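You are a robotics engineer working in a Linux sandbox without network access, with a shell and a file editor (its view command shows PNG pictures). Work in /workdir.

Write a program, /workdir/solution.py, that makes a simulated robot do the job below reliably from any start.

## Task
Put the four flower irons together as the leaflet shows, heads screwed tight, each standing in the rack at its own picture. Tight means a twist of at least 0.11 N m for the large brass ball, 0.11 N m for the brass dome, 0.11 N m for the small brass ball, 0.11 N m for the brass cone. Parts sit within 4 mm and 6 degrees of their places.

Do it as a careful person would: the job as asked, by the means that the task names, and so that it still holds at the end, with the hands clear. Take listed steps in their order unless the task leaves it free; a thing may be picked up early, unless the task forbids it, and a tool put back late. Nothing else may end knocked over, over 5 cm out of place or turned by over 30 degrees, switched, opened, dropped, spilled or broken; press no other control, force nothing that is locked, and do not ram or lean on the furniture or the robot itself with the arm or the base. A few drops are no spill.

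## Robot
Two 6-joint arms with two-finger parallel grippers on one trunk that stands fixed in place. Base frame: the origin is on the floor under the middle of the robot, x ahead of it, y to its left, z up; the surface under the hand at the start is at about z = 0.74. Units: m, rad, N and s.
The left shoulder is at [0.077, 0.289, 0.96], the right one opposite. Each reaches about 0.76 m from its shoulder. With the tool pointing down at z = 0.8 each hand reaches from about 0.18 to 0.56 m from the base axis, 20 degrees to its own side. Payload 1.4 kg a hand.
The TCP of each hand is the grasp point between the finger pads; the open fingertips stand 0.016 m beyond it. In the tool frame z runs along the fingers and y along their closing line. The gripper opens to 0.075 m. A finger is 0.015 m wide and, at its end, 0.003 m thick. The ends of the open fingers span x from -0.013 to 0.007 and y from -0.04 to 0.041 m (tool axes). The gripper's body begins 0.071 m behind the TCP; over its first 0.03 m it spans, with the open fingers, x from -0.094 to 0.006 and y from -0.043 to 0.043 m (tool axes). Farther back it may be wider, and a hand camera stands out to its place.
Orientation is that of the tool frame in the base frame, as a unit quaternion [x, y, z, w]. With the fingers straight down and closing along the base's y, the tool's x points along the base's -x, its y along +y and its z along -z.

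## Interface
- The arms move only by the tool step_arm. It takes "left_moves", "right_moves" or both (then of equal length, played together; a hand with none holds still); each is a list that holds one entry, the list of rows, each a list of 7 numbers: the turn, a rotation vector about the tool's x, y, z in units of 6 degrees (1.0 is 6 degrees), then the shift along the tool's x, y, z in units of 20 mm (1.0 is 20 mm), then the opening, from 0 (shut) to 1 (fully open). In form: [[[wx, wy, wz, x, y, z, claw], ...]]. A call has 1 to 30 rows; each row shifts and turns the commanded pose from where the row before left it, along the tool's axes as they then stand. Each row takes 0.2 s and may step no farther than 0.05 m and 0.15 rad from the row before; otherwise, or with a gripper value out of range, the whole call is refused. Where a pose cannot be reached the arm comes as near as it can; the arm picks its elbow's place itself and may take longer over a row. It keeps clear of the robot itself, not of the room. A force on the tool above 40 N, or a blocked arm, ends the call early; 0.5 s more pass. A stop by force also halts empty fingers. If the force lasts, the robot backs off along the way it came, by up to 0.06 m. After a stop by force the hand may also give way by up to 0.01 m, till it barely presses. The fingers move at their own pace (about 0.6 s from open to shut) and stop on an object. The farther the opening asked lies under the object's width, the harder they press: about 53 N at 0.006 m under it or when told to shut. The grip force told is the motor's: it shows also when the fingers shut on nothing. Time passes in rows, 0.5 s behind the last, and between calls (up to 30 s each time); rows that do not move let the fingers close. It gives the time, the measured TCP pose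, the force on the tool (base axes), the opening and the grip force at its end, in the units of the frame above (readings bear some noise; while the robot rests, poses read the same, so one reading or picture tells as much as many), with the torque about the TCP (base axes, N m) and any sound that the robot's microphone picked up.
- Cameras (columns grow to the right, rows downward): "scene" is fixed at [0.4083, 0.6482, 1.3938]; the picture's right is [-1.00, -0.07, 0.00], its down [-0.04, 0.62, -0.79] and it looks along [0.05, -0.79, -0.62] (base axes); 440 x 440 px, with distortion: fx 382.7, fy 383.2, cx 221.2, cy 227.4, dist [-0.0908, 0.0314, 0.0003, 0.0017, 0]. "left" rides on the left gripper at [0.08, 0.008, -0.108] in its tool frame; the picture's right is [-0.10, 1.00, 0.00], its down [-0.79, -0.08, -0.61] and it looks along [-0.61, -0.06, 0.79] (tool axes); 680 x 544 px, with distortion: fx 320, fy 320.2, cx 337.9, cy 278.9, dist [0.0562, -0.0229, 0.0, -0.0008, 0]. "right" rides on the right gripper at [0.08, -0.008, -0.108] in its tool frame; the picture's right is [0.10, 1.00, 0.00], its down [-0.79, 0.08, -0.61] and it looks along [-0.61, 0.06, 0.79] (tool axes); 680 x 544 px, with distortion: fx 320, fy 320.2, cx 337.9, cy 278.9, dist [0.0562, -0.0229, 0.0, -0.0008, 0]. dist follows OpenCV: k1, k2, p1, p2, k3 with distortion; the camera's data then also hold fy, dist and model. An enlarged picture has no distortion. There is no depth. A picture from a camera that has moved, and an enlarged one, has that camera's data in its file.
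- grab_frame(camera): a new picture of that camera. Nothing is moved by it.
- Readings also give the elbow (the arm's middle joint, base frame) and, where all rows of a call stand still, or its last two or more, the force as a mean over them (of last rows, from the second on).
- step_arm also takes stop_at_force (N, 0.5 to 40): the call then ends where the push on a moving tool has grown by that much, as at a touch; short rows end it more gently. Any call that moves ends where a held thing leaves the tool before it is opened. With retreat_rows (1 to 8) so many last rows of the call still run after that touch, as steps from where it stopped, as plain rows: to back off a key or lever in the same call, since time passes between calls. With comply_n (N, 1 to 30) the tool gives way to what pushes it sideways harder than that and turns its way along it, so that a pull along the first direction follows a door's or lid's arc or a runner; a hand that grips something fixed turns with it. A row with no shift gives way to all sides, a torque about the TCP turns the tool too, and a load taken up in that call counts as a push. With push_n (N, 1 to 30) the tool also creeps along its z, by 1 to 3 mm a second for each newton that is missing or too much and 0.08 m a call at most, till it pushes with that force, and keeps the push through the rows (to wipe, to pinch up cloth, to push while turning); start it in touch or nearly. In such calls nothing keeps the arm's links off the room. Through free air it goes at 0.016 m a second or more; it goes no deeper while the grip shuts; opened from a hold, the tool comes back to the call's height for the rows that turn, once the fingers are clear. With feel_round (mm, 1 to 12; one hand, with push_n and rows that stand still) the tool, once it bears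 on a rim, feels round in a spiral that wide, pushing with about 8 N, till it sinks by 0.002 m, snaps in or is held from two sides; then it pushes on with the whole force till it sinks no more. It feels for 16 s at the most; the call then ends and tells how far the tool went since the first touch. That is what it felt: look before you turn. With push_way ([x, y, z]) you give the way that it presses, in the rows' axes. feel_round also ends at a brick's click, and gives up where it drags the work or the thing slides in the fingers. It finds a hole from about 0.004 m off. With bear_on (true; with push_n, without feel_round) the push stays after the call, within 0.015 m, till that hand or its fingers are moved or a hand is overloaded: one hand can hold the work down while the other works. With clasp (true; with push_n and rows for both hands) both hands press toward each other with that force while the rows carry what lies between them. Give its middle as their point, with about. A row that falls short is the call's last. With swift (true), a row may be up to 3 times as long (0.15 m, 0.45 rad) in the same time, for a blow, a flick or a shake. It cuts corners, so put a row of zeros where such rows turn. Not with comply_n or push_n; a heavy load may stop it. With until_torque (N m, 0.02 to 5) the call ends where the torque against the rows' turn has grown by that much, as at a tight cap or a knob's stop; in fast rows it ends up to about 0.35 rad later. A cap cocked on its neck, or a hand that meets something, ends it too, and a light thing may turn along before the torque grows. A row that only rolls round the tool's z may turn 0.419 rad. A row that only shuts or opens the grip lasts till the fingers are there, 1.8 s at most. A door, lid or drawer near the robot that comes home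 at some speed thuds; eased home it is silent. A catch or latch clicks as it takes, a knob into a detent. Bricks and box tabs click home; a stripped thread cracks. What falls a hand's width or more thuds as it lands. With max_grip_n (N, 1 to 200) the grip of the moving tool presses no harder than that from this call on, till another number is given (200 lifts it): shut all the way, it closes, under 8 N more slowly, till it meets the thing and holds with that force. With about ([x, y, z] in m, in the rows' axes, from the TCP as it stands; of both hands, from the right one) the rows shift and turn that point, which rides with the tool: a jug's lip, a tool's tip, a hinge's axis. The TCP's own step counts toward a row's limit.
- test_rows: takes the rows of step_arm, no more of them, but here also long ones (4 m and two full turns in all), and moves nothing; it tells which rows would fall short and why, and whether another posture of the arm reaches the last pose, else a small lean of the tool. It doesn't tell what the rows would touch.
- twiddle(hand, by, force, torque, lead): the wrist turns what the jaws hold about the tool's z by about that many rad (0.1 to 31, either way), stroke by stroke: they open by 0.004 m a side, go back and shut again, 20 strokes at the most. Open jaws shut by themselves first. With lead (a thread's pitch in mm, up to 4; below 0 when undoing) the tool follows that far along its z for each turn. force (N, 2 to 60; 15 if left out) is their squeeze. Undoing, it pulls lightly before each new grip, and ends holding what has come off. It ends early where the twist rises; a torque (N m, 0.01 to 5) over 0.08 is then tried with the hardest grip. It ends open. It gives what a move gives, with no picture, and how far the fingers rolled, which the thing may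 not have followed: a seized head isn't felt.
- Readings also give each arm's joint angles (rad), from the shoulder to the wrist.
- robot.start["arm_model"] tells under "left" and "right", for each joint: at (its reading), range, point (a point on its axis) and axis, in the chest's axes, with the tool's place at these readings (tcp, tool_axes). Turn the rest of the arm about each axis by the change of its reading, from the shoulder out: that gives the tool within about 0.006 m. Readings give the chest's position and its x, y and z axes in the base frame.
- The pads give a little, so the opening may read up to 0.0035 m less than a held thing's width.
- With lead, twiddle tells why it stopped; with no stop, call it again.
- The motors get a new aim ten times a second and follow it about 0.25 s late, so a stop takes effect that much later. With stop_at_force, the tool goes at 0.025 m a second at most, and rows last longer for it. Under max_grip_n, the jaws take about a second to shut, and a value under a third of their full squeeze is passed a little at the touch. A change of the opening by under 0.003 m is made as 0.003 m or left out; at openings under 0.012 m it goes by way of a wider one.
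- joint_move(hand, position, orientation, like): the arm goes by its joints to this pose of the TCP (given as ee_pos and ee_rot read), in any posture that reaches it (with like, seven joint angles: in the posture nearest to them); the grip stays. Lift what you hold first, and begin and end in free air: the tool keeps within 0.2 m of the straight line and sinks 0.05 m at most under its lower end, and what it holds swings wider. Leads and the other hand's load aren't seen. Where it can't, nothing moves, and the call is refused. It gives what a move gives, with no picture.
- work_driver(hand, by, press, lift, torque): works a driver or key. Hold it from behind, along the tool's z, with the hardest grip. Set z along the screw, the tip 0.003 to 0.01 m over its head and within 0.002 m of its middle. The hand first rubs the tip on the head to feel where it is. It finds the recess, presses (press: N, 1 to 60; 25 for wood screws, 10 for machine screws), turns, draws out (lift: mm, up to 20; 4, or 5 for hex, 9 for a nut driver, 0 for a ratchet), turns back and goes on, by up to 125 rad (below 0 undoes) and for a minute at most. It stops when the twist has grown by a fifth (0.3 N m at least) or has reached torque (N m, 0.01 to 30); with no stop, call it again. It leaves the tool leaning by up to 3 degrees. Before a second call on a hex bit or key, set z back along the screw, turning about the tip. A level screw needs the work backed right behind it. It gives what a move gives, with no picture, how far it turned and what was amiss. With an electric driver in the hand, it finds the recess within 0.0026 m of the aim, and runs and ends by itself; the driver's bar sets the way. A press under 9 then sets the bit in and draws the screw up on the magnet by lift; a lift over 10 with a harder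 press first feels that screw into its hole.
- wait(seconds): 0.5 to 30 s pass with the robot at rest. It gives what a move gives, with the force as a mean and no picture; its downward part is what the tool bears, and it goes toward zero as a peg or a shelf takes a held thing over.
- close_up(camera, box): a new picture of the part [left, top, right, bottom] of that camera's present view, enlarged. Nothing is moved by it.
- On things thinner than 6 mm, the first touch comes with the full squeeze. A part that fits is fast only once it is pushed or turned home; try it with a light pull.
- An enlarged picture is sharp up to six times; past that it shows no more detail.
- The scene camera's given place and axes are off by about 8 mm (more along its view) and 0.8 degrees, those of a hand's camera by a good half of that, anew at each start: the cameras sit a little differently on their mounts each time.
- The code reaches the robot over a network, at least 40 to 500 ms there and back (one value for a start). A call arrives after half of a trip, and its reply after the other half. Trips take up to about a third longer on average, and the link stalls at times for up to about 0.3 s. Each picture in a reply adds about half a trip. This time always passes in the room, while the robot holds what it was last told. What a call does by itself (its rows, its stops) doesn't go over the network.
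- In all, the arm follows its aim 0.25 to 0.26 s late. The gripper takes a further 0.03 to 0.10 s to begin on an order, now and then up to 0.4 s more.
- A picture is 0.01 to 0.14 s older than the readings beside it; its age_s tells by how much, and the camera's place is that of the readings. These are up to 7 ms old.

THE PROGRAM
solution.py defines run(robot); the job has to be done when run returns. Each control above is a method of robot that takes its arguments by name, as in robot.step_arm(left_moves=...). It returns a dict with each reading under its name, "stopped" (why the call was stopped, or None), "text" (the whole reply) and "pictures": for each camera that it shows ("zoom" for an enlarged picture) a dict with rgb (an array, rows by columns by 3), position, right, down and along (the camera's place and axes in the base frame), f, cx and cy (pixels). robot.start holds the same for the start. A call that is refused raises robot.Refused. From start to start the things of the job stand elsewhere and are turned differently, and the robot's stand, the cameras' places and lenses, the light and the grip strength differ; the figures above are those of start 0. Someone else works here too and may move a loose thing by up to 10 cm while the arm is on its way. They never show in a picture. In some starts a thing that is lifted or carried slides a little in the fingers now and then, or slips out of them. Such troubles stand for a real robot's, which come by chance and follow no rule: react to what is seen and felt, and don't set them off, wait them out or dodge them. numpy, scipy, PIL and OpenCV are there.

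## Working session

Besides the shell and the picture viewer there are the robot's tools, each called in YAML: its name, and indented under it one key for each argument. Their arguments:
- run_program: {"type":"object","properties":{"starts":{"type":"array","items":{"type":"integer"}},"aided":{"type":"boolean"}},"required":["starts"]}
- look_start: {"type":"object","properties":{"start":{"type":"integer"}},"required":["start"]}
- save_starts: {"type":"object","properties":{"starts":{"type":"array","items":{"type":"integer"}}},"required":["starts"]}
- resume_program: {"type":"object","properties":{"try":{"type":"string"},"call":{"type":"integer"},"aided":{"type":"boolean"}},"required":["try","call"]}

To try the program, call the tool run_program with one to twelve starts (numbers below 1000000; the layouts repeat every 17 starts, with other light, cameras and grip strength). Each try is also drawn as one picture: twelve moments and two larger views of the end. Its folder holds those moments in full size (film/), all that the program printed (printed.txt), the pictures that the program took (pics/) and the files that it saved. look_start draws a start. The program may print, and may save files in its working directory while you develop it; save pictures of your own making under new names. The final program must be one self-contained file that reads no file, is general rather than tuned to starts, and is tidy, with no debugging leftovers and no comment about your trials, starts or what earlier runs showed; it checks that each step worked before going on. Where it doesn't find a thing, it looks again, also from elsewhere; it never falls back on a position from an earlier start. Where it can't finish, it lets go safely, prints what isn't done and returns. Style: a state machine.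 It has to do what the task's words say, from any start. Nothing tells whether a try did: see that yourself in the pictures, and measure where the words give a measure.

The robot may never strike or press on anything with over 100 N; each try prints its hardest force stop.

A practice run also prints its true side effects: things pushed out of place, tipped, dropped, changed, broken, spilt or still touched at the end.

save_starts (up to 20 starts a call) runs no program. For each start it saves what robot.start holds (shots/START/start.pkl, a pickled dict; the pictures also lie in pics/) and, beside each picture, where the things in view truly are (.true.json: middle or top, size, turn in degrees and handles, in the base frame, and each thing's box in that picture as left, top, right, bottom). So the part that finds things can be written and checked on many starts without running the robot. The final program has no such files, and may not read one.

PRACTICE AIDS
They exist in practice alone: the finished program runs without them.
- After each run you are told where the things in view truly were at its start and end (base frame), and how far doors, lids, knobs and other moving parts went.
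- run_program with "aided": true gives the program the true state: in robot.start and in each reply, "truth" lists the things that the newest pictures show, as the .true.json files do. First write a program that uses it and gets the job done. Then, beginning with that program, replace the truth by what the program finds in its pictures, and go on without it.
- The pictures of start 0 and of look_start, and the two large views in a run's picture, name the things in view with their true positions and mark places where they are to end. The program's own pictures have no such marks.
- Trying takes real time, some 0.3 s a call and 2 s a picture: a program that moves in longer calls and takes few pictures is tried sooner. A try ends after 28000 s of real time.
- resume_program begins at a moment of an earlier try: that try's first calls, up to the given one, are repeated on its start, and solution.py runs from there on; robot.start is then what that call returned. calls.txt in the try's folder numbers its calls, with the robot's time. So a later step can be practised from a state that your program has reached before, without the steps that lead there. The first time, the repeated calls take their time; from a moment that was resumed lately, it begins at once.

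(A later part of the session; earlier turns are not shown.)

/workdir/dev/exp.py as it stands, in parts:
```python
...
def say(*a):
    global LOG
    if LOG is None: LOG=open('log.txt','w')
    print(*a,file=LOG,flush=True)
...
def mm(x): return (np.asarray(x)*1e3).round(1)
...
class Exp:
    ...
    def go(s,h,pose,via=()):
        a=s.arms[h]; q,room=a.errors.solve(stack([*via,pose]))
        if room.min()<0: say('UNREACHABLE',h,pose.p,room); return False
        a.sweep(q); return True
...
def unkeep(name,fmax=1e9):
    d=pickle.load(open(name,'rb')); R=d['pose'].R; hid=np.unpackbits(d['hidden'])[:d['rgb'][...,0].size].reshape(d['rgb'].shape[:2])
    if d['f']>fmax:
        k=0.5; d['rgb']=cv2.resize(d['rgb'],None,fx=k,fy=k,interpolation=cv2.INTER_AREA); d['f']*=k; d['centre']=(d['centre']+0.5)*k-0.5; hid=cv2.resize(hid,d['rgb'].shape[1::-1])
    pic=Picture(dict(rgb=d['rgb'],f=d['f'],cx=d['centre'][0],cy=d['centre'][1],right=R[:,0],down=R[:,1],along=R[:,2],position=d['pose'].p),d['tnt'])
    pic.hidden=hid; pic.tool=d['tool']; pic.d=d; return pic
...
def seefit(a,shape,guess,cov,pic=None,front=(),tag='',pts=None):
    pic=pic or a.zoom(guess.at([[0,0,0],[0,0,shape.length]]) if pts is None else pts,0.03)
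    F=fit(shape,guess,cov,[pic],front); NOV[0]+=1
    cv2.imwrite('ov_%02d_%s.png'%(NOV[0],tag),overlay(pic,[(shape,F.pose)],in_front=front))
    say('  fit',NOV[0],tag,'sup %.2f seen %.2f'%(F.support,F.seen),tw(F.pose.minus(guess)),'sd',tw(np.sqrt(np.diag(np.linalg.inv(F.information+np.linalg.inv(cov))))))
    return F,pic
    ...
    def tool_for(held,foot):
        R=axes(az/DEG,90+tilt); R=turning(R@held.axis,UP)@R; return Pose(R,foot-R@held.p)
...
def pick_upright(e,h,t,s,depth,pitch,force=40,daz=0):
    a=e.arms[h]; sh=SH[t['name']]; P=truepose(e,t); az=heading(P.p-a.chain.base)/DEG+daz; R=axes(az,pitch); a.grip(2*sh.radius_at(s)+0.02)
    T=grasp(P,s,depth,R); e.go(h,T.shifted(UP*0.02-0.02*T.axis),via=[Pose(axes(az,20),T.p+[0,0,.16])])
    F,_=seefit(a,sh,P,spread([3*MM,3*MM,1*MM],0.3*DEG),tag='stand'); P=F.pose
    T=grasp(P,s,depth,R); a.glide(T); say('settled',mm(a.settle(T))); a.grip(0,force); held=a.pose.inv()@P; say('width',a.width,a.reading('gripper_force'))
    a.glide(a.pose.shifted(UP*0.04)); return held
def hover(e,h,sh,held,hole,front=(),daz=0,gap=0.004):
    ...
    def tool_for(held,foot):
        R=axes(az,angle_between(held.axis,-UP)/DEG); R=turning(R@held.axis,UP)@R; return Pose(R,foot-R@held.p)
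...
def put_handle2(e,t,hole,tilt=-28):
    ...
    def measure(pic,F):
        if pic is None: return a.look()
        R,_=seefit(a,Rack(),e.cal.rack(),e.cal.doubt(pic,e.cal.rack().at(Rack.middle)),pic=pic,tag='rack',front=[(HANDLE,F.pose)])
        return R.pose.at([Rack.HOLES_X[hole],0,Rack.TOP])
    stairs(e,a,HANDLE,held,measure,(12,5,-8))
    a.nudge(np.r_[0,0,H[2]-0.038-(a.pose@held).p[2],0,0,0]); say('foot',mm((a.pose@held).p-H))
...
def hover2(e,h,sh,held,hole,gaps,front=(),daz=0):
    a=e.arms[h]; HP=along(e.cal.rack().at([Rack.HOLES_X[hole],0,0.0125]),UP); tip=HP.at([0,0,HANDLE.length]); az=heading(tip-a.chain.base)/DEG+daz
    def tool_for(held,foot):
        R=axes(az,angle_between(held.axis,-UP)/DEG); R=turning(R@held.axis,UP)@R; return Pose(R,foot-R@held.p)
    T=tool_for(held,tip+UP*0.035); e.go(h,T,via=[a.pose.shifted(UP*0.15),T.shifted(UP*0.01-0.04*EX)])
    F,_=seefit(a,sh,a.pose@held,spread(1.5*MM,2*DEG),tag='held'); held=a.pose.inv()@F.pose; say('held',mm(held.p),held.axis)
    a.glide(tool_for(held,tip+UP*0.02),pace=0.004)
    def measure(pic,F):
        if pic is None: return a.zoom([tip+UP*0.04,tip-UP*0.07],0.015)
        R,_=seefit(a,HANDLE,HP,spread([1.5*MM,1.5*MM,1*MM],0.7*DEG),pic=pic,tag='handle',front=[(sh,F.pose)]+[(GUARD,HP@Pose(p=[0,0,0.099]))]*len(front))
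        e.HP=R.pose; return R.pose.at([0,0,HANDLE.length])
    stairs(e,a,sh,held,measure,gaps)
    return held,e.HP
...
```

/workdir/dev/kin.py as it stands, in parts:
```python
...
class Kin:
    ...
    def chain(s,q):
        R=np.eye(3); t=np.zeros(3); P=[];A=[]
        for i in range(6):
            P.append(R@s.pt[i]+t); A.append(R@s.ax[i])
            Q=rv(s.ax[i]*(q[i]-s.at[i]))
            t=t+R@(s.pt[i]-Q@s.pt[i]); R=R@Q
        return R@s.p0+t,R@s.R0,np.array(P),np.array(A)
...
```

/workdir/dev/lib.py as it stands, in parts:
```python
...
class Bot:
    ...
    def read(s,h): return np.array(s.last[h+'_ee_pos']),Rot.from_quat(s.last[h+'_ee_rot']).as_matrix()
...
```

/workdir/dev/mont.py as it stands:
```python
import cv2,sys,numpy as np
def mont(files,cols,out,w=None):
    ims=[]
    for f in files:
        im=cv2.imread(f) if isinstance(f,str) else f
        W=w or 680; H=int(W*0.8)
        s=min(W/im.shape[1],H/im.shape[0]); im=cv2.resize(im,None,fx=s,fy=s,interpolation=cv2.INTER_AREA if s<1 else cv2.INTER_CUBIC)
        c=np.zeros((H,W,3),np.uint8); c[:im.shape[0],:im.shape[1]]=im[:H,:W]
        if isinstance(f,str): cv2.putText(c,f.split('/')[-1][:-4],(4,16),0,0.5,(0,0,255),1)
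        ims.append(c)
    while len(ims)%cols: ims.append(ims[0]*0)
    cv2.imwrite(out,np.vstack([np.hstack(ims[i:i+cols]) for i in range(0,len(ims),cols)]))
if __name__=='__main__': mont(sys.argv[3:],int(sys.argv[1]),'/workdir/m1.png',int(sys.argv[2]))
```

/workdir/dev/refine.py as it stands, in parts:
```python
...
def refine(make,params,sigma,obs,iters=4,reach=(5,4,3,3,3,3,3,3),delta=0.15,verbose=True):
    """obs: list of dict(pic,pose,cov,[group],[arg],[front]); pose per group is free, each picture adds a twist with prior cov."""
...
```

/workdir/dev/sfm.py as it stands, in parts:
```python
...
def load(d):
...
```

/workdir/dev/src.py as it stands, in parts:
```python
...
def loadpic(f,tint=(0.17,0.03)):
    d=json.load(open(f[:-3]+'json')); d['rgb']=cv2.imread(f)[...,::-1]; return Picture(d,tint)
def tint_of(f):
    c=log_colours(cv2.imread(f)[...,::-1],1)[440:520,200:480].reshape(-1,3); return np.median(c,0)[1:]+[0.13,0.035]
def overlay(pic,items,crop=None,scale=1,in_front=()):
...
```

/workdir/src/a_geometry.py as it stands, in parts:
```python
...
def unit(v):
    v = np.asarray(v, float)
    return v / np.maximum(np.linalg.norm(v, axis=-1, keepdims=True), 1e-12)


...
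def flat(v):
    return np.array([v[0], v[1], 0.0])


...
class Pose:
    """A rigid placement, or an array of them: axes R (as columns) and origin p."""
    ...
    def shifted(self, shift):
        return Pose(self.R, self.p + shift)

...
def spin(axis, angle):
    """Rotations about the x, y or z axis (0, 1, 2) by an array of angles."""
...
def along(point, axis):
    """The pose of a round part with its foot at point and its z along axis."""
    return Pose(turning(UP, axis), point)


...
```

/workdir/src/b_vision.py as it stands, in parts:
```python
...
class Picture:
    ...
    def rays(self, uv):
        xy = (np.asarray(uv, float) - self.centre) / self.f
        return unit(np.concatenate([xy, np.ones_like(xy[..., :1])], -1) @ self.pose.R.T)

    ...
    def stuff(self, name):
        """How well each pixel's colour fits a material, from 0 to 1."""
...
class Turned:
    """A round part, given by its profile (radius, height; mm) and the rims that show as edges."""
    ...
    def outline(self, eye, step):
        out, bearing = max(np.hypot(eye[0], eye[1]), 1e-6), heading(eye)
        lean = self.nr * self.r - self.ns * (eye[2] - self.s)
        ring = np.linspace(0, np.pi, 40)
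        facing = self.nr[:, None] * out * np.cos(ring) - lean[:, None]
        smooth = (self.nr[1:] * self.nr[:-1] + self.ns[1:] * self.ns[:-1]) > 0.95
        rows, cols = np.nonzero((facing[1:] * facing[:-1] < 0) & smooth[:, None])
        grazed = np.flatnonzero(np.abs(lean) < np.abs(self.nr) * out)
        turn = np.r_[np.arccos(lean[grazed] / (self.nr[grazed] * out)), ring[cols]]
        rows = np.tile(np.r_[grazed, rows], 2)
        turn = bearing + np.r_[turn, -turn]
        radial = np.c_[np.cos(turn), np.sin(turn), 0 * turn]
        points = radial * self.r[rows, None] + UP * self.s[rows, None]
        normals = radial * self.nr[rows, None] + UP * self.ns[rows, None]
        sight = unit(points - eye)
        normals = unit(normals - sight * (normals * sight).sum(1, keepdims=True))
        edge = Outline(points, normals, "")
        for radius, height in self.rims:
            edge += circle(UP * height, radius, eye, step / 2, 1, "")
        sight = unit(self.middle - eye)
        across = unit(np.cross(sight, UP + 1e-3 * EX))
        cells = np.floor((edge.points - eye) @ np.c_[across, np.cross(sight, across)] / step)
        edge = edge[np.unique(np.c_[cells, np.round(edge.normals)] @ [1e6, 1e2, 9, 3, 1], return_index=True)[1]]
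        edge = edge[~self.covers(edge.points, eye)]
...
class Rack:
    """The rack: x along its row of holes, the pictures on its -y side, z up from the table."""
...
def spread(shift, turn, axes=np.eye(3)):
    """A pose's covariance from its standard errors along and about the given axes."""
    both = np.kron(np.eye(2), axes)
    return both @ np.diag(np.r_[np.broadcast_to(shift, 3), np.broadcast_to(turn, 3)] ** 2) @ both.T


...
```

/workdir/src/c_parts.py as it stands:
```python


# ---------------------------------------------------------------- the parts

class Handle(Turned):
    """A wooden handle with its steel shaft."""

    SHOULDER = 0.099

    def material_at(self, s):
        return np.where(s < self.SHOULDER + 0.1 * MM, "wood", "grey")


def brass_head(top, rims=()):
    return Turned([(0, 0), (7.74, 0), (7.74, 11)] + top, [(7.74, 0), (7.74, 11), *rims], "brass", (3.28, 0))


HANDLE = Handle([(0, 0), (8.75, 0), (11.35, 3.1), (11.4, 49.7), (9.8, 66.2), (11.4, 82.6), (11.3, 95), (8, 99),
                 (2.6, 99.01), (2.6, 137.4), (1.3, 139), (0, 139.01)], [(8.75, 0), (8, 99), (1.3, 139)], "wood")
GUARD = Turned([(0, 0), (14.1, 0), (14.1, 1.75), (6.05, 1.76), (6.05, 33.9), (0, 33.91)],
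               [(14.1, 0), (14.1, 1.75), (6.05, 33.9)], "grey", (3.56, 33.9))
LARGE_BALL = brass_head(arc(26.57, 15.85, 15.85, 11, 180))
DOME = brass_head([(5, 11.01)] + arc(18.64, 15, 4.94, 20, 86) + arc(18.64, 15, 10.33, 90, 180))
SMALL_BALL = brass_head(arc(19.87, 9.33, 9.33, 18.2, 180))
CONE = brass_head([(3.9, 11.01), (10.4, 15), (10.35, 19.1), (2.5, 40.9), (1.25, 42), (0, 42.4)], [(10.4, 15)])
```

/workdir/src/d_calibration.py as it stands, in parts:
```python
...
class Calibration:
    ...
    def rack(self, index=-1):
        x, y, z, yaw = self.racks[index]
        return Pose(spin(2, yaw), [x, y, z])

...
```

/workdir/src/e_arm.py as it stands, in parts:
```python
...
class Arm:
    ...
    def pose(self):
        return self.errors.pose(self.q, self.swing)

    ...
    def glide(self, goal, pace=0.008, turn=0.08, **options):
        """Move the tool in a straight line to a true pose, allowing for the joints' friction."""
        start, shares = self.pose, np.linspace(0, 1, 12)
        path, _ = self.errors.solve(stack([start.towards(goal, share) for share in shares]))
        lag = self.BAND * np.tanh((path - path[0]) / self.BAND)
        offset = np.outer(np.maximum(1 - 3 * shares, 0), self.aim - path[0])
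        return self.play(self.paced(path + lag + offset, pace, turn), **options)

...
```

View /workdir/m1.png

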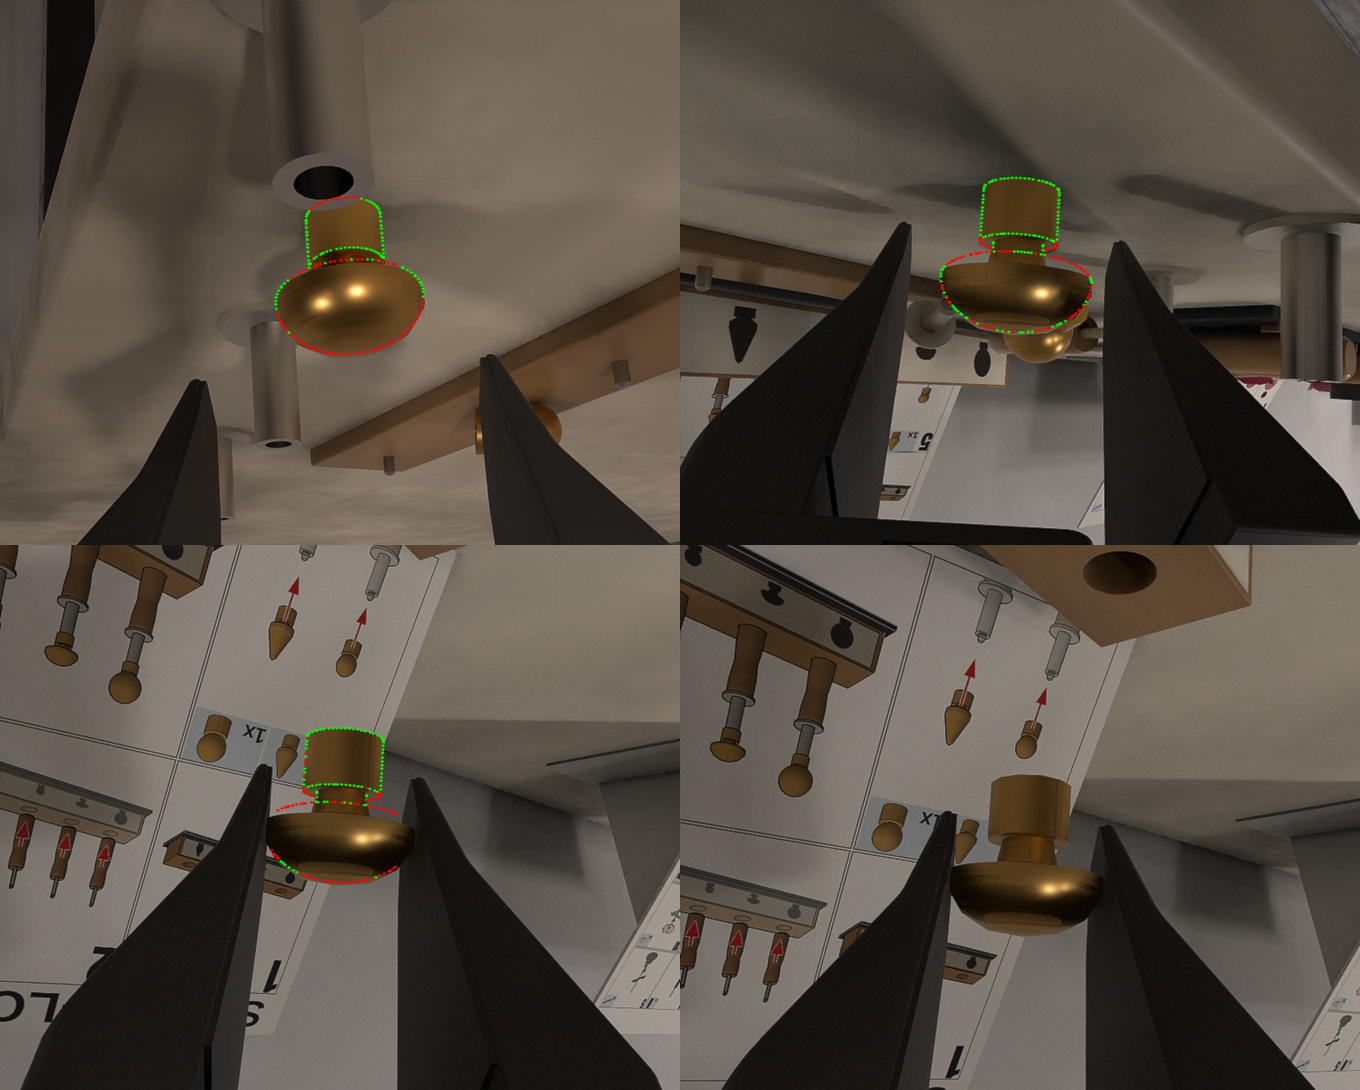

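```bash
cd /workdir; cat dev/refine.py; sed -n 1,42p dev/t_prof.py; ls runs/011_start5/pics | tail -50 | tr '\n' ' '; ls runs/013_start5/pics | tr '\n' ' '
```

```text
from src import *
from scipy.spatial import cKDTree
def refine(make,params,sigma,obs,iters=4,reach=(5,4,3,3,3,3,3,3),delta=0.15,verbose=True):
    """obs: list of dict(pic,pose,cov,[group],[arg],[front]); pose per group is free, each picture adds a twist with prior cov."""
    p=np.array(params,float); p0=p.copy(); sigma=np.broadcast_to(sigma,p.shape).astype(float)
    groups=sorted({o['group'] for o in obs if 'group' in o})
    G={g:[o for o in obs if o.get('group')==g][0]['pose'] for g in groups}
    for o in obs: o.setdefault('tw',np.zeros(6))
    n=len(p); N=n+6*len(groups)
    for it in range(iters):
        A=np.zeros((N,N)); b=np.zeros(N); A[:n,:n]=np.diag(sigma**-2.); b[:n]=-(p-p0)/sigma**2
        for k in range(len(groups)): A[n+6*k:n+6*k+6,n+6*k:n+6*k+6]+=np.diag([1e2]*3+[1e0]*3)
        keep=[]; sup=[]; cache={}
        def shapes(arg):
            if arg not in cache: cache[arg]=[make(p,*arg)]+[make(p+delta*np.eye(n)[k],*arg) for k in range(n)]
            return cache[arg]
        for o in obs:
            S=shapes(o.get('arg',())); sh=S[0]
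            base=G[o['group']] if 'group' in o else o['pose']; C=Pose(p=sh.middle)
            pose=(base@C).nudged(o['tw'])@C.inv(); piv=pose.at(sh.middle); o['now']=pose; o['shape']=sh
            s=Sight(o['pic'],sh,pose,piv,o.get('front',()),5)
            if len(s.uv)<8: continue
            gap,found=s.offsets(reach[it]); w=found*s.edge.weight/(1+(gap/(0.3*reach[it]))**2)*min(1,60/len(gap))/0.5**2
            sup.append(np.mean(found&(np.abs(gap)<1.5))); o['sup']=sup[-1]
            Jp=np.zeros((len(gap),N))
            def disp(shape):
                t=Sight(o['pic'],shape,pose,piv,(),1.5)
                d,i=cKDTree(np.c_[t.uv,12*t.normal]).query(np.c_[s.uv,12*s.normal])
                return ((t.uv[i]-s.uv)*unit(t.normal[i]+s.normal)).sum(1)
            d0=disp(sh)
            for k in range(n):
                if sigma[k]>1e-3: Jp[:,k]=np.clip((disp(S[k+1])-d0)/delta,-40,40)
            if 'group' in o: k=groups.index(o['group']); Jp[:,n+6*k:n+6*k+6]=s.slope
            K=np.linalg.inv(o['cov']); Jt=s.slope
            Htt=(Jt.T*w)@Jt+K; Htp=(Jt.T*w)@Jp; bt=(Jt.T*w)@gap-K@o['tw']
            Hi=np.linalg.inv(Htt)
            A+=(Jp.T*w)@Jp-Htp.T@Hi@Htp; b+=(Jp.T*w)@gap-Htp.T@Hi@bt; keep.append((o,Hi,Htp,bt))
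        x=np.linalg.solve(A,b); p=p+x[:n]
        for k,g in enumerate(groups):
            C=Pose(p=sh.middle); G[g]=(G[g]@C).nudged(x[n+6*k:n+6*k+6])@C.inv()
        for o,Hi,Htp,bt in keep: o['tw']=o['tw']+Hi@(bt-Htp@x)
        if verbose: print(it,'sup %.2f'%np.mean(sup),p.round(2).tolist(),flush=True)
    print('sd',np.sqrt(np.diag(np.linalg.inv(A))[:n]).round(2).tolist())
    return p,G
import sys; sys.path.insert(0,'/workdir/dev')
from exp import *
from refine import refine
def ball(p):
    r,h,R,c,b=p; a=np.degrees(np.arccos(np.clip((c-h)/R,-1,0.999)))
    return Turned([(0,0),(r,0),(r,h)]+arc(c,R,R,a,180),[(r,0),(r,h)],'brass',(b,0))
def cone(p):
    r,h,b,n,R1,h1,R,h2,t,ht,L=p
    return Turned([(0,0),(r,0),(r,h),(n,h+.01),(R1,h1),(R,h2),(t,ht),(t/2,L-.4),(0,L)],[(r,0),(r,h),(R1,h1)],'brass',(b,0))
def dome(p):
    r,h,n,R,c,H,lo=p
    return Turned([(0,0),(r,0),(r,h),(n,h+.01)]+arc(c,R,lo,np.degrees(np.arcsin(n/R)),86)+arc(c,R,H,90,180),[(r,0),(r,h)],'brass',(2.7,0))
def guard(p):
    R,t,r,L,b=p
    return Turned([(0,0),(R,0),(R,t),(r,t+.01),(r,L),(0,L+.01)],[(R,0),(R,t),(r,L)],'grey',(b,L))
def handle(p):
    r0,s0,r1,r2,s2,r3,s3,r4,s4,r5,s5,rs,s6,rt,L,rm=p
    T=Turned([(0,0),(r0,0),(r1,s0),(r2,s2),(r3,s3),(r4,s4),(rm,s5-4),(r5,s5),(rs,s5+.01),(rs,s6),(rt,L),(0,L+.01)],[(r0,0),(r5,s5),(rt,L)],'wood')
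    T.material_at=lambda s:np.where(s<s5*MM+1e-4,'wood','grey'); return T
M={'large brass ball':(ball,[7.6,10.8,16,26.3,3.2],2),'small brass ball':(ball,[7.6,10.8,9.3,19.9,3.2],2),'brass cone':(cone,[7.6,10.8,3.2,4,10,14.5,10.5,17.5,2.5,41,43],2),
 'brass dome':(dome,[7.6,10.8,5,15.1,19,10,5],[1,.001,.001,1,3,3,3]),'heat guard':(guard,[14,2,5.5,34,3.3],2),'iron handle':(handle,[9,3,11.3,11.3,50,9.5,74,11,86,8,98,2.5,137,1.2,139,10.3],2)}
name=sys.argv[1]; make,p,sg=M[name]
if len(sys.argv)>2: p=json.loads(sys.argv[2])
obs=[]
for d in ('runs/009_start5','runs/009_start2'):
    e=pickle.load(open(d+'/state.pkl','rb')); t=[t for t in e['T0'] if t['name']=='iron rack'][0]
    G=e['cal'].rack()@Pose(spin(2,t['yaw']*DEG),t['centre'][:2]+[0.74]).inv()
    pics=[unkeep(f,1100) for f in sorted(glob.glob(d+'/part_*.pk')) if pickle.load(open(f,'rb'))['thing']['name']==name]
    t=pics[0].d['thing']; X=G.at(t['centre']); sh=make(p); best=None
    good=[q for q in pics if q.shows(X[None],30 if name!='iron handle' else 5)[0]][:3]
    for az in ([0] if t['tilt']==0 else [t['yaw']+90] if name=='iron handle' else range(0,360,30)):
        ax=spin(2,az*DEG)@spin(1,t['tilt']*DEG)@UP
        F=fit(sh,along(X-ax*sh.length/2,ax),spread([3*MM,3*MM,1.5*MM],np.array([1,1,15 if t['tilt'] and name!='iron handle' else 1])*DEG),good,tries=600)
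        if best is None or F.support>best.support: best=F
    print(d,best.support,best.pose.at(sh.middle)-X,np.degrees(np.arccos(best.pose.axis[2])),t['tilt'])
    for q in pics:
        F=fit(sh,best.pose,spread(1*MM,0.3*DEG),[q],tries=300); q._fields={}
        if F.seen>0.4: obs.append(dict(pic=q,pose=best.pose,group=d,cov=spread(0.7*MM,0.15*DEG),tw=(F.pose@Pose(p=sh.middle)).minus(best.pose@Pose(p=sh.middle))))
p,G=refine(make,p,sg,obs,7,reach=(8,6,5,4,3,3,3))
print(name,p.round(2).tolist(),[(g.p.round(4),np.degrees(np.arccos(g.axis[2])).round(1)) for g in G.values()],np.std([o['tw'][:3] for o in obs],0)*1e3)
obs.sort(key=lambda o:-len(Sight(o['pic'],o['shape'],o['now'],o['now'].p,()).uv))
mont([overlay(o['pic'],[(o['shape'],o['now'])],crop=20,scale=2) for o in obs[:8:2]],4,'/tmp/%s.png'%name.replace(' ','_'),400)
079_left.json 079_left.png 085_zoom.json 085_zoom.png 099_right.json 099_right.png 100_zoom.json 100_zoom.png 102_zoom.json 102_zoom.png 110_zoom.json 110_zoom.png 117_zoom.json 117_zoom.png 122_zoom.json 122_zoom.png 126_zoom.json 126_zoom.png 137_right.json 137_right.png 141_zoom.json 141_zoom.png 154_right.json 154_right.png 155_zoom.json 155_zoom.png 157_zoom.json 157_zoom.png 159_zoom.json 159_zoom.png 161_zoom.json 161_zoom.png 163_zoom.json 163_zoom.png 165_zoom.json 165_zoom.png 169_zoom.json 169_zoom.png 171_zoom.json 171_zoom.png 173_zoom.json 173_zoom.png 175_zoom.json 175_zoom.png 177_zoom.json 177_zoom.png 180_zoom.json 180_zoom.png 053_zoom.json 053_zoom.png 066_left.json 066_left.png 069_left.json 069_left.png 071_left.json 071_left.png 073_left.json 073_left.png 080_left.json 080_left.png 085_zoom.json 085_zoom.png 092_zoom.json 092_zoom.png 094_zoom.json 094_zoom.png 097_zoom.json 097_zoom.png 099_zoom.json 099_zoom.png 105_zoom.json 105_zoom.png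 110_zoom.json 110_zoom.png 119_zoom.json 119_zoom.png 125_zoom.json 125_zoom.png 127_zoom.json 127_zoom.png 129_zoom.json 129_zoom.png 131_zoom.json 131_zoom.png 133_zoom.json 133_zoom.png 135_zoom.json 135_zoom.png 138_zoom.json 138_zoom.png 140_zoom.json 140_zoom.png 146_zoom.json 146_zoom.png 152_zoom.json 152_zoom.png 158_zoom.json 158_zoom.png 164_zoom.json 164_zoom.png 170_zoom.json 170_zoom.png 176_zoom.json 176_zoom.png 
```

```bash
cd /workdir; cat > dev/t_dome.py <<'E'
import sys; sys.path.insert(0,'/workdir/dev')
from exp import *
from refine import refine
def dome(p):
    n0,n1,h1,R,h2,h3,r4,h4,r5,h5,L=p
    return Turned([(0,0),(7.74,0),(7.74,11),(n0,11.01),(n1,h1),(R,h2),(R,h3),(r4,h4),(r5,h5),(0,L)],[(7.74,0),(7.74,11),(R,h2),(R,h3)],'brass',(3.28,0))
p=[5.6,4.7,16,14.9,17.5,21,11,26.5,6,28.8,29.6]; sh=dome(p); obs=[]
for f in ['011_start5/pics/%d_zoom.png'%k for k in (141,155,171,175)]+['013_start5/pics/119_zoom.png']:
    pic=loadpic('runs/'+f,tint_of('runs/011_start5/pics/154_right.png')); m=(pic.stuff('brass')>0.5).astype(np.uint8)
    n,l,st,c=cv2.connectedComponentsWithStats(m); k=1+st[1:,4].argmax(); x,y,w,h=st[k,:4]
    d=pic.f*0.029/min(w,155); X=pic.pose.p+pic.rays([x+min(w,155)/2,y+h/2])*d
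    F=fit(sh,along(X-UP*0.015,UP),spread(6*MM,3*DEG),[pic],tries=4000); print(f,st[k],F.support)
    if F.support>0.4: obs.append(dict(pic=pic,pose=F.pose,cov=spread(3*MM,2*DEG)))
for d in ('runs/009_start5','runs/009_start2'):
    e=pickle.load(open(d+'/state.pkl','rb')); t=[t for t in e['T0'] if t['name']=='iron rack'][0]
    G=e['cal'].rack()@Pose(spin(2,t['yaw']*DEG),t['centre'][:2]+[0.74]).inv()
    for f in sorted(glob.glob(d+'/part_*.pk')):
        if pickle.load(open(f,'rb'))['thing']['name']!='brass dome': continue
        q=unkeep(f,1100); X=G.at(q.d['thing']['centre']); F=fit(sh,along(X-UP*0.0148,UP),spread([3*MM,3*MM,1*MM],0.5*DEG),[q]); print(f,F.support,F.seen); q._fields={}
        if F.seen>0.5 and F.support>0.4: obs.append(dict(pic=q,pose=F.pose,cov=spread(1*MM,0.3*DEG)))
p,G=refine(dome,p,2,obs,7,reach=(8,6,5,4,3,3,3)); print([round(o['sup'],2) for o in obs])
mont([overlay(o['pic'],[(o['shape'],o['now'])],crop=20,scale=2) for o in obs[:8]],4,'/workdir/m1.png',340)
E
python3 dev/t_dome.py
```

```text
011_start5/pics/141_zoom.png [  262   178   147   151 13120] 0.49906279287722577
011_start5/pics/155_zoom.png [  269   184   144   150 12231] 0.43701328447091153
011_start5/pics/171_zoom.png [  273   231   147   154 12785] 0.3822323462414578
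011_start5/pics/175_zoom.png [  278   175   143   174 13290] 0.3765258215962441
013_start5/pics/119_zoom.png [ 457    0   41   47 1568] 0.40969162995594716
runs/009_start5/part_14.pk 0.740766073871409 1.0
runs/009_start5/part_15.pk 0.875 0.37209302325581395
runs/009_start5/part_16.pk 0.8507067137809188 1.0
runs/009_start5/part_17.pk 0.7954545454545455 1.0
runs/009_start5/part_18.pk 0.75 0.6197183098591549
runs/009_start5/part_19.pk 0.6698615548455803 0.8544131028207462
runs/009_start5/part_20.pk 0.7379725085910653 1.0
runs/009_start2/part_14.pk 0.8465031789282471 1.0
runs/009_start2/part_15.pk 0.802653399668325 1.0
runs/009_start2/part_16.pk 0.7454858125537404 1.0
runs/009_start2/part_17.pk 0.6701570680628273 0.6864330637915543
runs/009_start2/part_18.pk 0.7717303005686434 1.0
runs/009_start2/part_19.pk 0.7998075072184793 1.0
runs/009_start2/part_20.pk 0.7943578322197475 1.0
0 sup 0.65 [4.98, 6.04, 15.9, 14.94, 17.8, 20.8, 11.39, 26.72, 7.2, 28.15, 29.22]
1 sup 0.68 [4.92, 5.93, 16.01, 14.98, 17.9, 20.47, 11.39, 26.81, 8.16, 28.11, 29.0]
2 sup 0.72 [4.91, 5.98, 16.1, 15.02, 18.07, 20.27, 11.57, 26.74, 8.12, 28.34, 28.8]
3 sup 0.76 [4.88, 6.06, 16.16, 15.04, 18.14, 20.23, 11.74, 26.64, 8.03, 28.37, 28.62]
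4 sup 0.77 [4.84, 6.08, 16.15, 15.05, 18.11, 20.18, 11.88, 26.44, 7.74, 28.34, 28.56]
5 sup 0.77 [4.84, 6.1, 16.15, 15.05, 18.09, 20.14, 12.0, 26.28, 6.09, 29.04, 28.52]
6 sup 0.77 [4.87, 6.09, 16.15, 15.05, 18.09, 20.12, 12.05, 26.21, 5.86, 28.97, 27.87]
sd [0.1, 0.09, 0.1, 0.01, 0.04, 0.04, 0.07, 0.13, 0.4, 0.07, 0.27]
[np.float64(0.58), np.float64(0.58), np.float64(0.56), np.float64(0.7), np.float64(0.88), np.float64(0.89), np.float64(0.86), np.float64(0.79), np.float64(0.8), np.float64(0.9), np.float64(0.84), np.float64(0.74), np.float64(0.85), np.float64(0.78), np.float64(0.83), np.float64(0.75)]
```

View /workdir/m1.png

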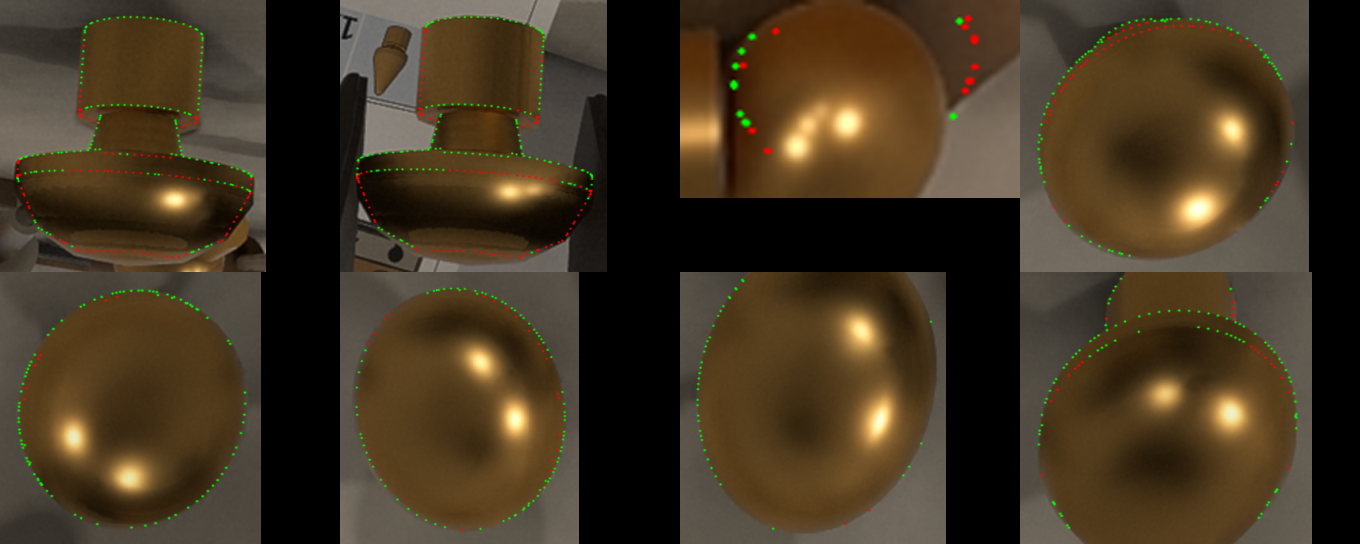

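```bash
cd /workdir; python3 - <<'E'
s=open('src/b_vision.py').read()
old=s[s.index("        smooth = (self.nr[1:]"):s.index("        sight = unit(points - eye)\n        normals = unit(normals - sight")]
new='''        convex = self.nr[:-1] * self.ns[1:] >= self.ns[:-1] * self.nr[1:]
        rows, cols = np.nonzero((facing[1:] * facing[:-1] < 0) & convex[:, None])
        grazed = np.flatnonzero(np.abs(lean) < np.abs(self.nr) * out)
        turn = np.r_[np.arccos(lean[grazed] / (self.nr[grazed] * out)), ring[cols]]
        before, after = np.abs(facing[rows, cols]), np.abs(facing[rows + 1, cols])
        nr, ns = (np.tile(np.r_[n[grazed], n[rows] * after + n[rows + 1] * before], 2) for n in (self.nr, self.ns))
        rows = np.tile(np.r_[grazed, rows], 2)
        turn = bearing + np.r_[turn, -turn]
        radial = np.c_[np.cos(turn), np.sin(turn), 0 * turn]
        points = radial * self.r[rows, None] + UP * self.s[rows, None]
        normals = unit(radial * nr[:, None] + UP * ns[:, None])
'''
s=s.replace(old,new).replace("ring = np.linspace(0, np.pi, 40)","ring = np.linspace(0, np.pi, 60)")
open('src/b_vision.py','w').write(s)
s=open('src/c_parts.py').read()
i=s.index('DOME = '); j=s.index('\n',i)
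s=s[:i]+"DOME = brass_head([(4.9, 11.01), (6.1, 16.15), (15.05, 18.1), (15.05, 20.1), (12, 26.2), (7, 28.6), (0, 29.5)],\n                  [(15.05, 18.1)])"+s[j:]
open('src/c_parts.py','w').write(s)
s=open('dev/t_dome.py').read().replace(",[(7.74,0),(7.74,11),(R,h2),(R,h3)]",",[(7.74,0),(7.74,11),(R,h2)]").replace("p=[5.6,4.7,16,14.9,17.5,21,11,26.5,6,28.8,29.6]","p=[4.9,6.1,16.15,15.05,18.1,20.1,12,26.2,7,28.6,29.5]").replace("+['013_start5/pics/119_zoom.png']","")
open('dev/t_dome.py','w').write(s)
E
python3 dev/t_dome.py | tail -4
python3 - <<'E'
s=open('/workdir/dev/exp.py').read()
s=s.replace("e.go(h,T,via=[a.pose.shifted(UP*0.15),T.shifted(UP*0.01-0.04*EX)])\n    F,_=seefit(a,sh,a.pose@held,spread(1.5*MM,2*DEG),tag='held'); held=a.pose.inv()@F.pose; say('held',mm(held.p),held.axis)\n    a.glide(tool_for(held,tip+UP*0.02)",
"e.go(h,T,via=[T.shifted(-UP*0.09-0.1*EX),T.shifted(UP*0.005-0.05*EX)])\n    F,_=seefit(a,sh,a.pose@held,spread(1.5*MM,2*DEG),tag='held'); held=a.pose.inv()@F.pose; say('held',mm(held.p),held.axis)\n    a.glide(tool_for(held,tip+UP*0.02)")
s=s.replace("return R.pose.at([Rack.HOLES_X[hole],0,Rack.TOP])\n    stairs","return R.pose.at([Rack.HOLES_X[hole],0,Rack.TOP])-0.0015*unit(flat(H-a.chain.base))\n    stairs")
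s=s.replace("a.glide(a.pose.shifted(UP*0.04)); return held","a.glide(a.pose.shifted(UP*0.05)); return held")
open('/workdir/dev/exp.py','w').write(s)
E
```

```text
5 sup 0.77 [5.06, 6.07, 16.51, 15.03, 18.25, 20.33, 12.94, 24.57, 9.13, 27.8, 29.01]
6 sup 0.78 [5.08, 6.06, 16.52, 15.02, 18.28, 20.39, 12.97, 24.55, 9.13, 27.79, 28.93]
sd [0.03, 0.02, 0.03, 0.01, 0.03, 0.04, 0.07, 0.15, 0.14, 0.1, 0.05]
[np.float64(0.65), np.float64(0.6), np.float64(0.53), np.float64(0.44), np.float64(0.84), np.float64(0.86), np.float64(1.0), np.float64(0.91), np.float64(0.62), np.float64(0.73), np.float64(0.83), np.float64(0.89), np.float64(0.86), np.float64(0.81), np.float64(0.67), np.float64(0.94), np.float64(0.87), np.float64(0.94)]
```

resume_program:
  try: "009_start5"
  call: 39
  aided: true

```text
start 5: the program ran to its end; ended at 202 s after 105 calls; force stops 0; side effects: none; picture: runs/014_start5/film.png
truly, at the start (base frame, m): iron rack middle [0.546, 0.019, 0.764], turned -96.0 degrees; iron handle middle [0.379, 0.261, 0.757], turned -90.0 degrees; heat guard middle [0.322, -0.009, 0.757], turned -101.0 degrees; iron handle middle [0.379, 0.206, 0.757], turned -90.0 degrees; heat guard middle [0.306, -0.152, 0.757], turned -71.0 degrees; iron handle middle [0.379, 0.154, 0.757], turned -90.0 degrees; heat guard middle [0.328, -0.265, 0.757], turned 95.0 degrees; iron handle middle [0.379, 0.099, 0.757], turned -90.0 degrees; heat guard middle [0.264, -0.038, 0.757], turned 162.0 degrees; large brass ball middle [0.393, 0.008, 0.754], turned -175.0 degrees; brass dome middle [0.299, -0.096, 0.755], turned 32.0 degrees; small brass ball middle [0.41, -0.18, 0.757], turned -146.0 degrees; brass cone middle [0.586, -0.216, 0.749], turned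 179.0 degrees; handle rest middle [0.358, 0.18, 0.745], turned -90.0 degrees; peg board middle [0.409, -0.163, 0.748], turned -94.0 degrees; stem sleeve middle [0.314, 0.4, 0.759], turned -90.0 degrees
truly, at the end (base frame, m): iron rack middle [0.546, 0.019, 0.764], turned -96.0 degrees; iron handle middle [0.549, 0.053, 0.822], turned -44.0 degrees; heat guard middle [0.548, 0.053, 0.869], turned -10.0 degrees; iron handle middle [0.379, 0.206, 0.757], turned -90.0 degrees; heat guard middle [0.306, -0.152, 0.757], turned -71.0 degrees; iron handle middle [0.379, 0.154, 0.757], turned -90.0 degrees; heat guard middle [0.328, -0.265, 0.757], turned 95.0 degrees; iron handle middle [0.379, 0.099, 0.757], turned -90.0 degrees; heat guard middle [0.264, -0.038, 0.757], turned 162.0 degrees; large brass ball middle [0.393, 0.008, 0.754], turned -175.0 degrees; brass dome middle [0.549, 0.053, 0.905], turned 124.0 degrees; small brass ball middle [0.41, -0.18, 0.757], turned -146.0 degrees; brass cone middle [0.586, -0.216, 0.749], turned 179.0 degrees; leaflet middle [0.782, 0.012, 0.873], turned -83.0 degrees; handle rest middle [0.358, 0.18, 0.745], turned -90.0 degrees; peg board middle [0.409, -0.163, 0.748], turned -94.0 degrees
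```

```bash
cd /workdir; cat runs/014_start5/log.txt | cut -c1-180 | grep -v "T iron handle \[0.379\|T handle rest\|T heat guard \[0.[23]\|  fit" | head -120; cd runs/014_start5; python3 ../../dev/mont.py 4 330 z00.png z01.png z02.png z03.png z04.png z10.png z11.png z15.png
```

```text
settled 1.7
width 0.0216 37.7
stair: off [-2.2 -2.  20.3] tilt [-0.5 -1. ]
   went [-0.5  1.6 -8.5 -0.4 -1.  -0.5] asked [ 2.2  2.  -8.3 -0.5 -1.   0. ]
stair: off [-0.1  1.2 11.5] tilt [-0.1 -0.1]
   went [ 0.   0.2 -6.6  0.   0.   0.1] asked [ 0.1 -1.2 -6.5 -0.1 -0.1  0. ]
stair: off [0.3 1.  5.8] tilt [0.  0.2]
   went [ 0.6 -0.6 -8.2 -0.2 -0.3 -0.1] asked [ -0.3  -1.  -13.8   0.    0.2   0. ]
foot [ 12.2  -6.1 -21.7]
    T iron rack [0.546, 0.019, 0.764] -96.0 0 {}
    T iron handle [0.55, 0.053, 0.822] -107.0 0 {}
settled 0.4
width 0.0108 39.0
held [14.5  0.4 22.1] [-0.6438  0.0008 -0.7652]
stair: off [-2.2 -1.  19.2] tilt [-0.1 -0.3]
   went [  2.3   0.4 -10.6  -0.3   0.1  -0.4] asked [ 2.2  1.  -7.2 -0.1 -0.3  0. ]
stair: off [-1.4  0.7  6.1] tilt [ 0.1 -0.4]
   went [ 0.8 -0.7 -1.   0.2 -0.3  0. ] asked [ 1.4 -0.7 -1.1  0.1 -0.4  0. ]
stair: off [ 0.5 -0.5  6.3] tilt [-0.1  0. ]
   went [ -0.8   1.  -13.7  -0.   -0.2  -0.1] asked [ -0.5   0.5 -16.3  -0.1   0.    0. ]
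  # 84 step_arm left t 116.6 [0.5433, 0.0527, 0.89] F [0.2, -0.5, 0.3] T [0.03, 0.02, 0.01] w 0.0108 38.3 []
foot [ -1.8   1.3 100.8]
  # 85 step_arm left t 117.7 [0.5432, 0.0527, 0.8899] F [0.0, 0.0, 0.0] T [0.03, 0.02, 0.0] w 0.035 0.0 []
  # 86 step_arm left t 119.7 [0.5207, 0.0643, 0.9187] F [2.3, -2.3, 0.3] T [0.0, 0.01, 0.02] w 0.035 0.1 []
    T iron handle [0.549, 0.053, 0.822] -106.0 0 {}
    T heat guard [0.549, 0.054, 0.869] -79.0 0 {}
settled 0.7
width 0.0288 37.2
held [10.8 -0.2 17.2] [-0.6348  0.0112 -0.7726]
stair: off [-2.9 -0.5 18. ] tilt [ 0.1 -1.2]
   went [ 0.7  1.9 -9.2  0.5 -0.7 -0.4] asked [ 2.9  0.5 -6.   0.1 -1.2  0. ]
stair: off [-2.1  1.6  7.8] tilt [-0.3 -0.5]
   went [ 2.3 -1.4 -1.1 -0.4 -0.7  0. ] asked [ 2.1 -1.6 -2.8 -0.3 -0.5  0. ]
stair: off [0.9 0.1 7.3] tilt [0.3 0.2]
   went [-0.5  0.7 -9.4  0.1 -0.1  0.1] asked [ -0.9  -0.1 -10.3   0.3   0.2   0. ]
    T iron handle [0.55, 0.053, 0.822] -110.0 0 {}
    T brass dome [0.55, 0.054, 0.905] 64.0 0 {}
foot [  0.7   0.5 136.8]
  # 107 step_arm left t 144.1 [0.5461, 0.051, 0.9179] F [0.7, -0.4, 2.1] T [0.07, 0.17, -0.02] w 0.0288 36.9 []
    T iron handle [0.55, 0.053, 0.822] -110.0 0 {}
    T brass dome [0.55, 0.054, 0.905] 64.0 0 {}
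foot [  1.2   0.3 136.7]
  # 109 step_arm left t 145.0 [0.5467, 0.0503, 0.9176] F [-0.3, -0.1, 2.5] T [0.12, 0.2, 0.01] w 0.0288 37.5 []
    T iron handle [0.55, 0.053, 0.822] -110.0 1 {}
    T brass dome [0.551, 0.054, 0.905] 64.0 1 {}
foot [  2.   -0.2 136.4]
  # 111 step_arm left t 146.0 [0.5483, 0.0499, 0.9178] F [2.5, -0.5, 3.8] T [0.14, 0.21, 0.01] w 0.0288 36.5 []
    T iron handle [0.551, 0.053, 0.822] -110.0 1 {}
    T brass dome [0.552, 0.053, 0.905] 64.0 1 {}
  # 113 step_arm left t 147.4 [0.5468, 0.0505, 0.9155] F [0.8, 0.3, 1.5] T [0.0, 0.11, -0.01] w 0.0446 0.0 []
    T iron handle [0.549, 0.053, 0.822] -110.0 1 {}
    T heat guard [0.548, 0.052, 0.869] -77.0 1 {}
    T brass dome [0.548, 0.053, 0.905] 64.0 1 {}
saved state.pkl at call 114
  # 115 step_arm left t 149.6 [0.5485, 0.052, 0.9162] F [-10.0, 5.9, -0.7] T [0.01, 0.0, 0.01] w 0.0446 0.1 []
  # 116 step_arm left t 151.6 [0.548, 0.0504, 0.916] F [1.3, -0.5, 1.4] T [0.03, 0.1, -0.04] w 0.0288 16.2 []
  # 117 step_arm left t 154.7 [0.5468, 0.0534, 0.9171] F [-2.4, 0.3, -1.3] T [-0.02, -0.12, 0.11] w 0.0288 15.6 []
  # 118 step_arm left t 155.7 [0.5467, 0.0532, 0.9172] F [-2.6, 0.5, -1.1] T [0.01, -0.02, 0.02] w 0.0449 0.1 []
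    T iron handle [0.549, 0.053, 0.822] -160.0 0 {}
    T brass dome [0.549, 0.053, 0.905] 14.0 0 {}
  # 120 step_arm left t 159.0 [0.5487, 0.0512, 0.9171] F [5.5, -2.6, 1.4] T [0.03, 0.12, -0.11] w 0.0449 0.1 []
  # 121 step_arm left t 161.0 [0.549, 0.0503, 0.9159] F [1.0, -0.6, 1.1] T [0.05, 0.08, 0.0] w 0.0285 16.3 []
  # 122 step_arm left t 164.0 [0.548, 0.0513, 0.9176] F [3.7, -2.4, -1.1] T [0.03, -0.09, 0.14] w 0.0285 16.3 []
  # 123 step_arm left t 165.0 [0.5486, 0.0511, 0.9176] F [0.1, -0.8, -0.3] T [0.07, 0.04, 0.02] w 0.0446 0.0 []
    T iron handle [0.549, 0.053, 0.822] 152.0 0 {}
    T brass dome [0.549, 0.053, 0.905] -36.0 0 {}
  # 125 step_arm left t 168.3 [0.5486, 0.05, 0.9167] F [5.5, -1.9, 2.7] T [0.01, 0.11, -0.12] w 0.0446 0.1 []
  # 126 step_arm left t 170.2 [0.5491, 0.05, 0.9161] F [2.2, -0.6, 1.8] T [0.04, 0.08, -0.01] w 0.0288 16.7 []
  # 127 step_arm left t 173.2 [0.5479, 0.0522, 0.9177] F [-3.6, 0.7, -2.4] T [-0.08, -0.14, 0.07] w 0.0288 16.6 []
  # 128 step_arm left t 174.2 [0.5481, 0.0521, 0.9181] F [-2.1, -0.4, -0.5] T [0.02, 0.02, 0.03] w 0.0446 0.0 []
    T iron handle [0.549, 0.054, 0.822] 103.0 0 {}
    T brass dome [0.549, 0.053, 0.905] -86.0 0 {}
  # 130 step_arm left t 177.4 [0.5477, 0.051, 0.916] F [-3.2, 2.3, -1.2] T [-0.01, 0.02, -0.05] w 0.0446 0.1 []
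  # 131 step_arm left t 179.2 [0.5476, 0.0519, 0.915] F [-5.1, 3.0, 0.2] T [-0.06, -0.09, 0.03] w 0.0285 16.7 []
  # 132 step_arm left t 182.2 [0.5477, 0.0527, 0.9161] F [-3.1, 1.6, -2.1] T [-0.02, -0.11, 0.01] w 0.0285 16.2 []
  # 133 step_arm left t 183.2 [0.5477, 0.0525, 0.9163] F [-2.3, 0.8, -1.1] T [0.03, -0.05, 0.02] w 0.0446 0.0 []
    T iron handle [0.549, 0.053, 0.822] 54.0 0 {}
    T brass dome [0.549, 0.053, 0.905] -136.0 0 {}
  # 135 step_arm left t 186.4 [0.5487, 0.0513, 0.9165] F [1.4, -0.7, 1.2] T [0.01, 0.06, 0.01] w 0.0446 0.1 []
  # 136 step_arm left t 188.4 [0.5486, 0.0492, 0.9153] F [-7.3, 4.9, -0.4] T [-0.08, -0.08, -0.05] w 0.0283 17.0 []
  # 137 step_arm left t 191.5 [0.547, 0.0527, 0.9172] F [-3.1, 1.6, -1.6] T [-0.04, -0.12, 0.01] w 0.0283 17.5 []
  # 138 step_arm left t 192.5 [0.5471, 0.0527, 0.9173] F [-1.4, 0.1, 0.0] T [0.04, -0.02, 0.0] w 0.0453 0.1 []
    T iron handle [0.549, 0.053, 0.822] 5.0 0 {}
    T brass dome [0.549, 0.052, 0.905] 174.0 0 {}
  # 140 step_arm left t 195.7 [0.5497, 0.0513, 0.9171] F [3.0, -2.8, 0.0] T [-0.05, -0.07, -0.04] w 0.0453 0.0 []
  # 141 step_arm left t 197.7 [0.5495, 0.0517, 0.9166] F [6.7, -4.2, 1.2] T [0.07, 0.1, 0.05] w 0.0285 16.4 []
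  # 142 step_arm left t 200.7 [0.5468, 0.053, 0.9174] F [-3.8, 1.0, -2.2] T [-0.04, -0.09, 0.06] w 0.0285 16.8 []
  # 143 step_arm left t 201.7 [0.5467, 0.0527, 0.9177] F [-0.6, -0.2, -0.2] T [0.03, -0.03, 0.06] w 0.0446 0.1 []
    T iron handle [0.549, 0.053, 0.822] -44.0 0 {}
    T brass dome [0.549, 0.053, 0.905] 124.0 0 {}
```

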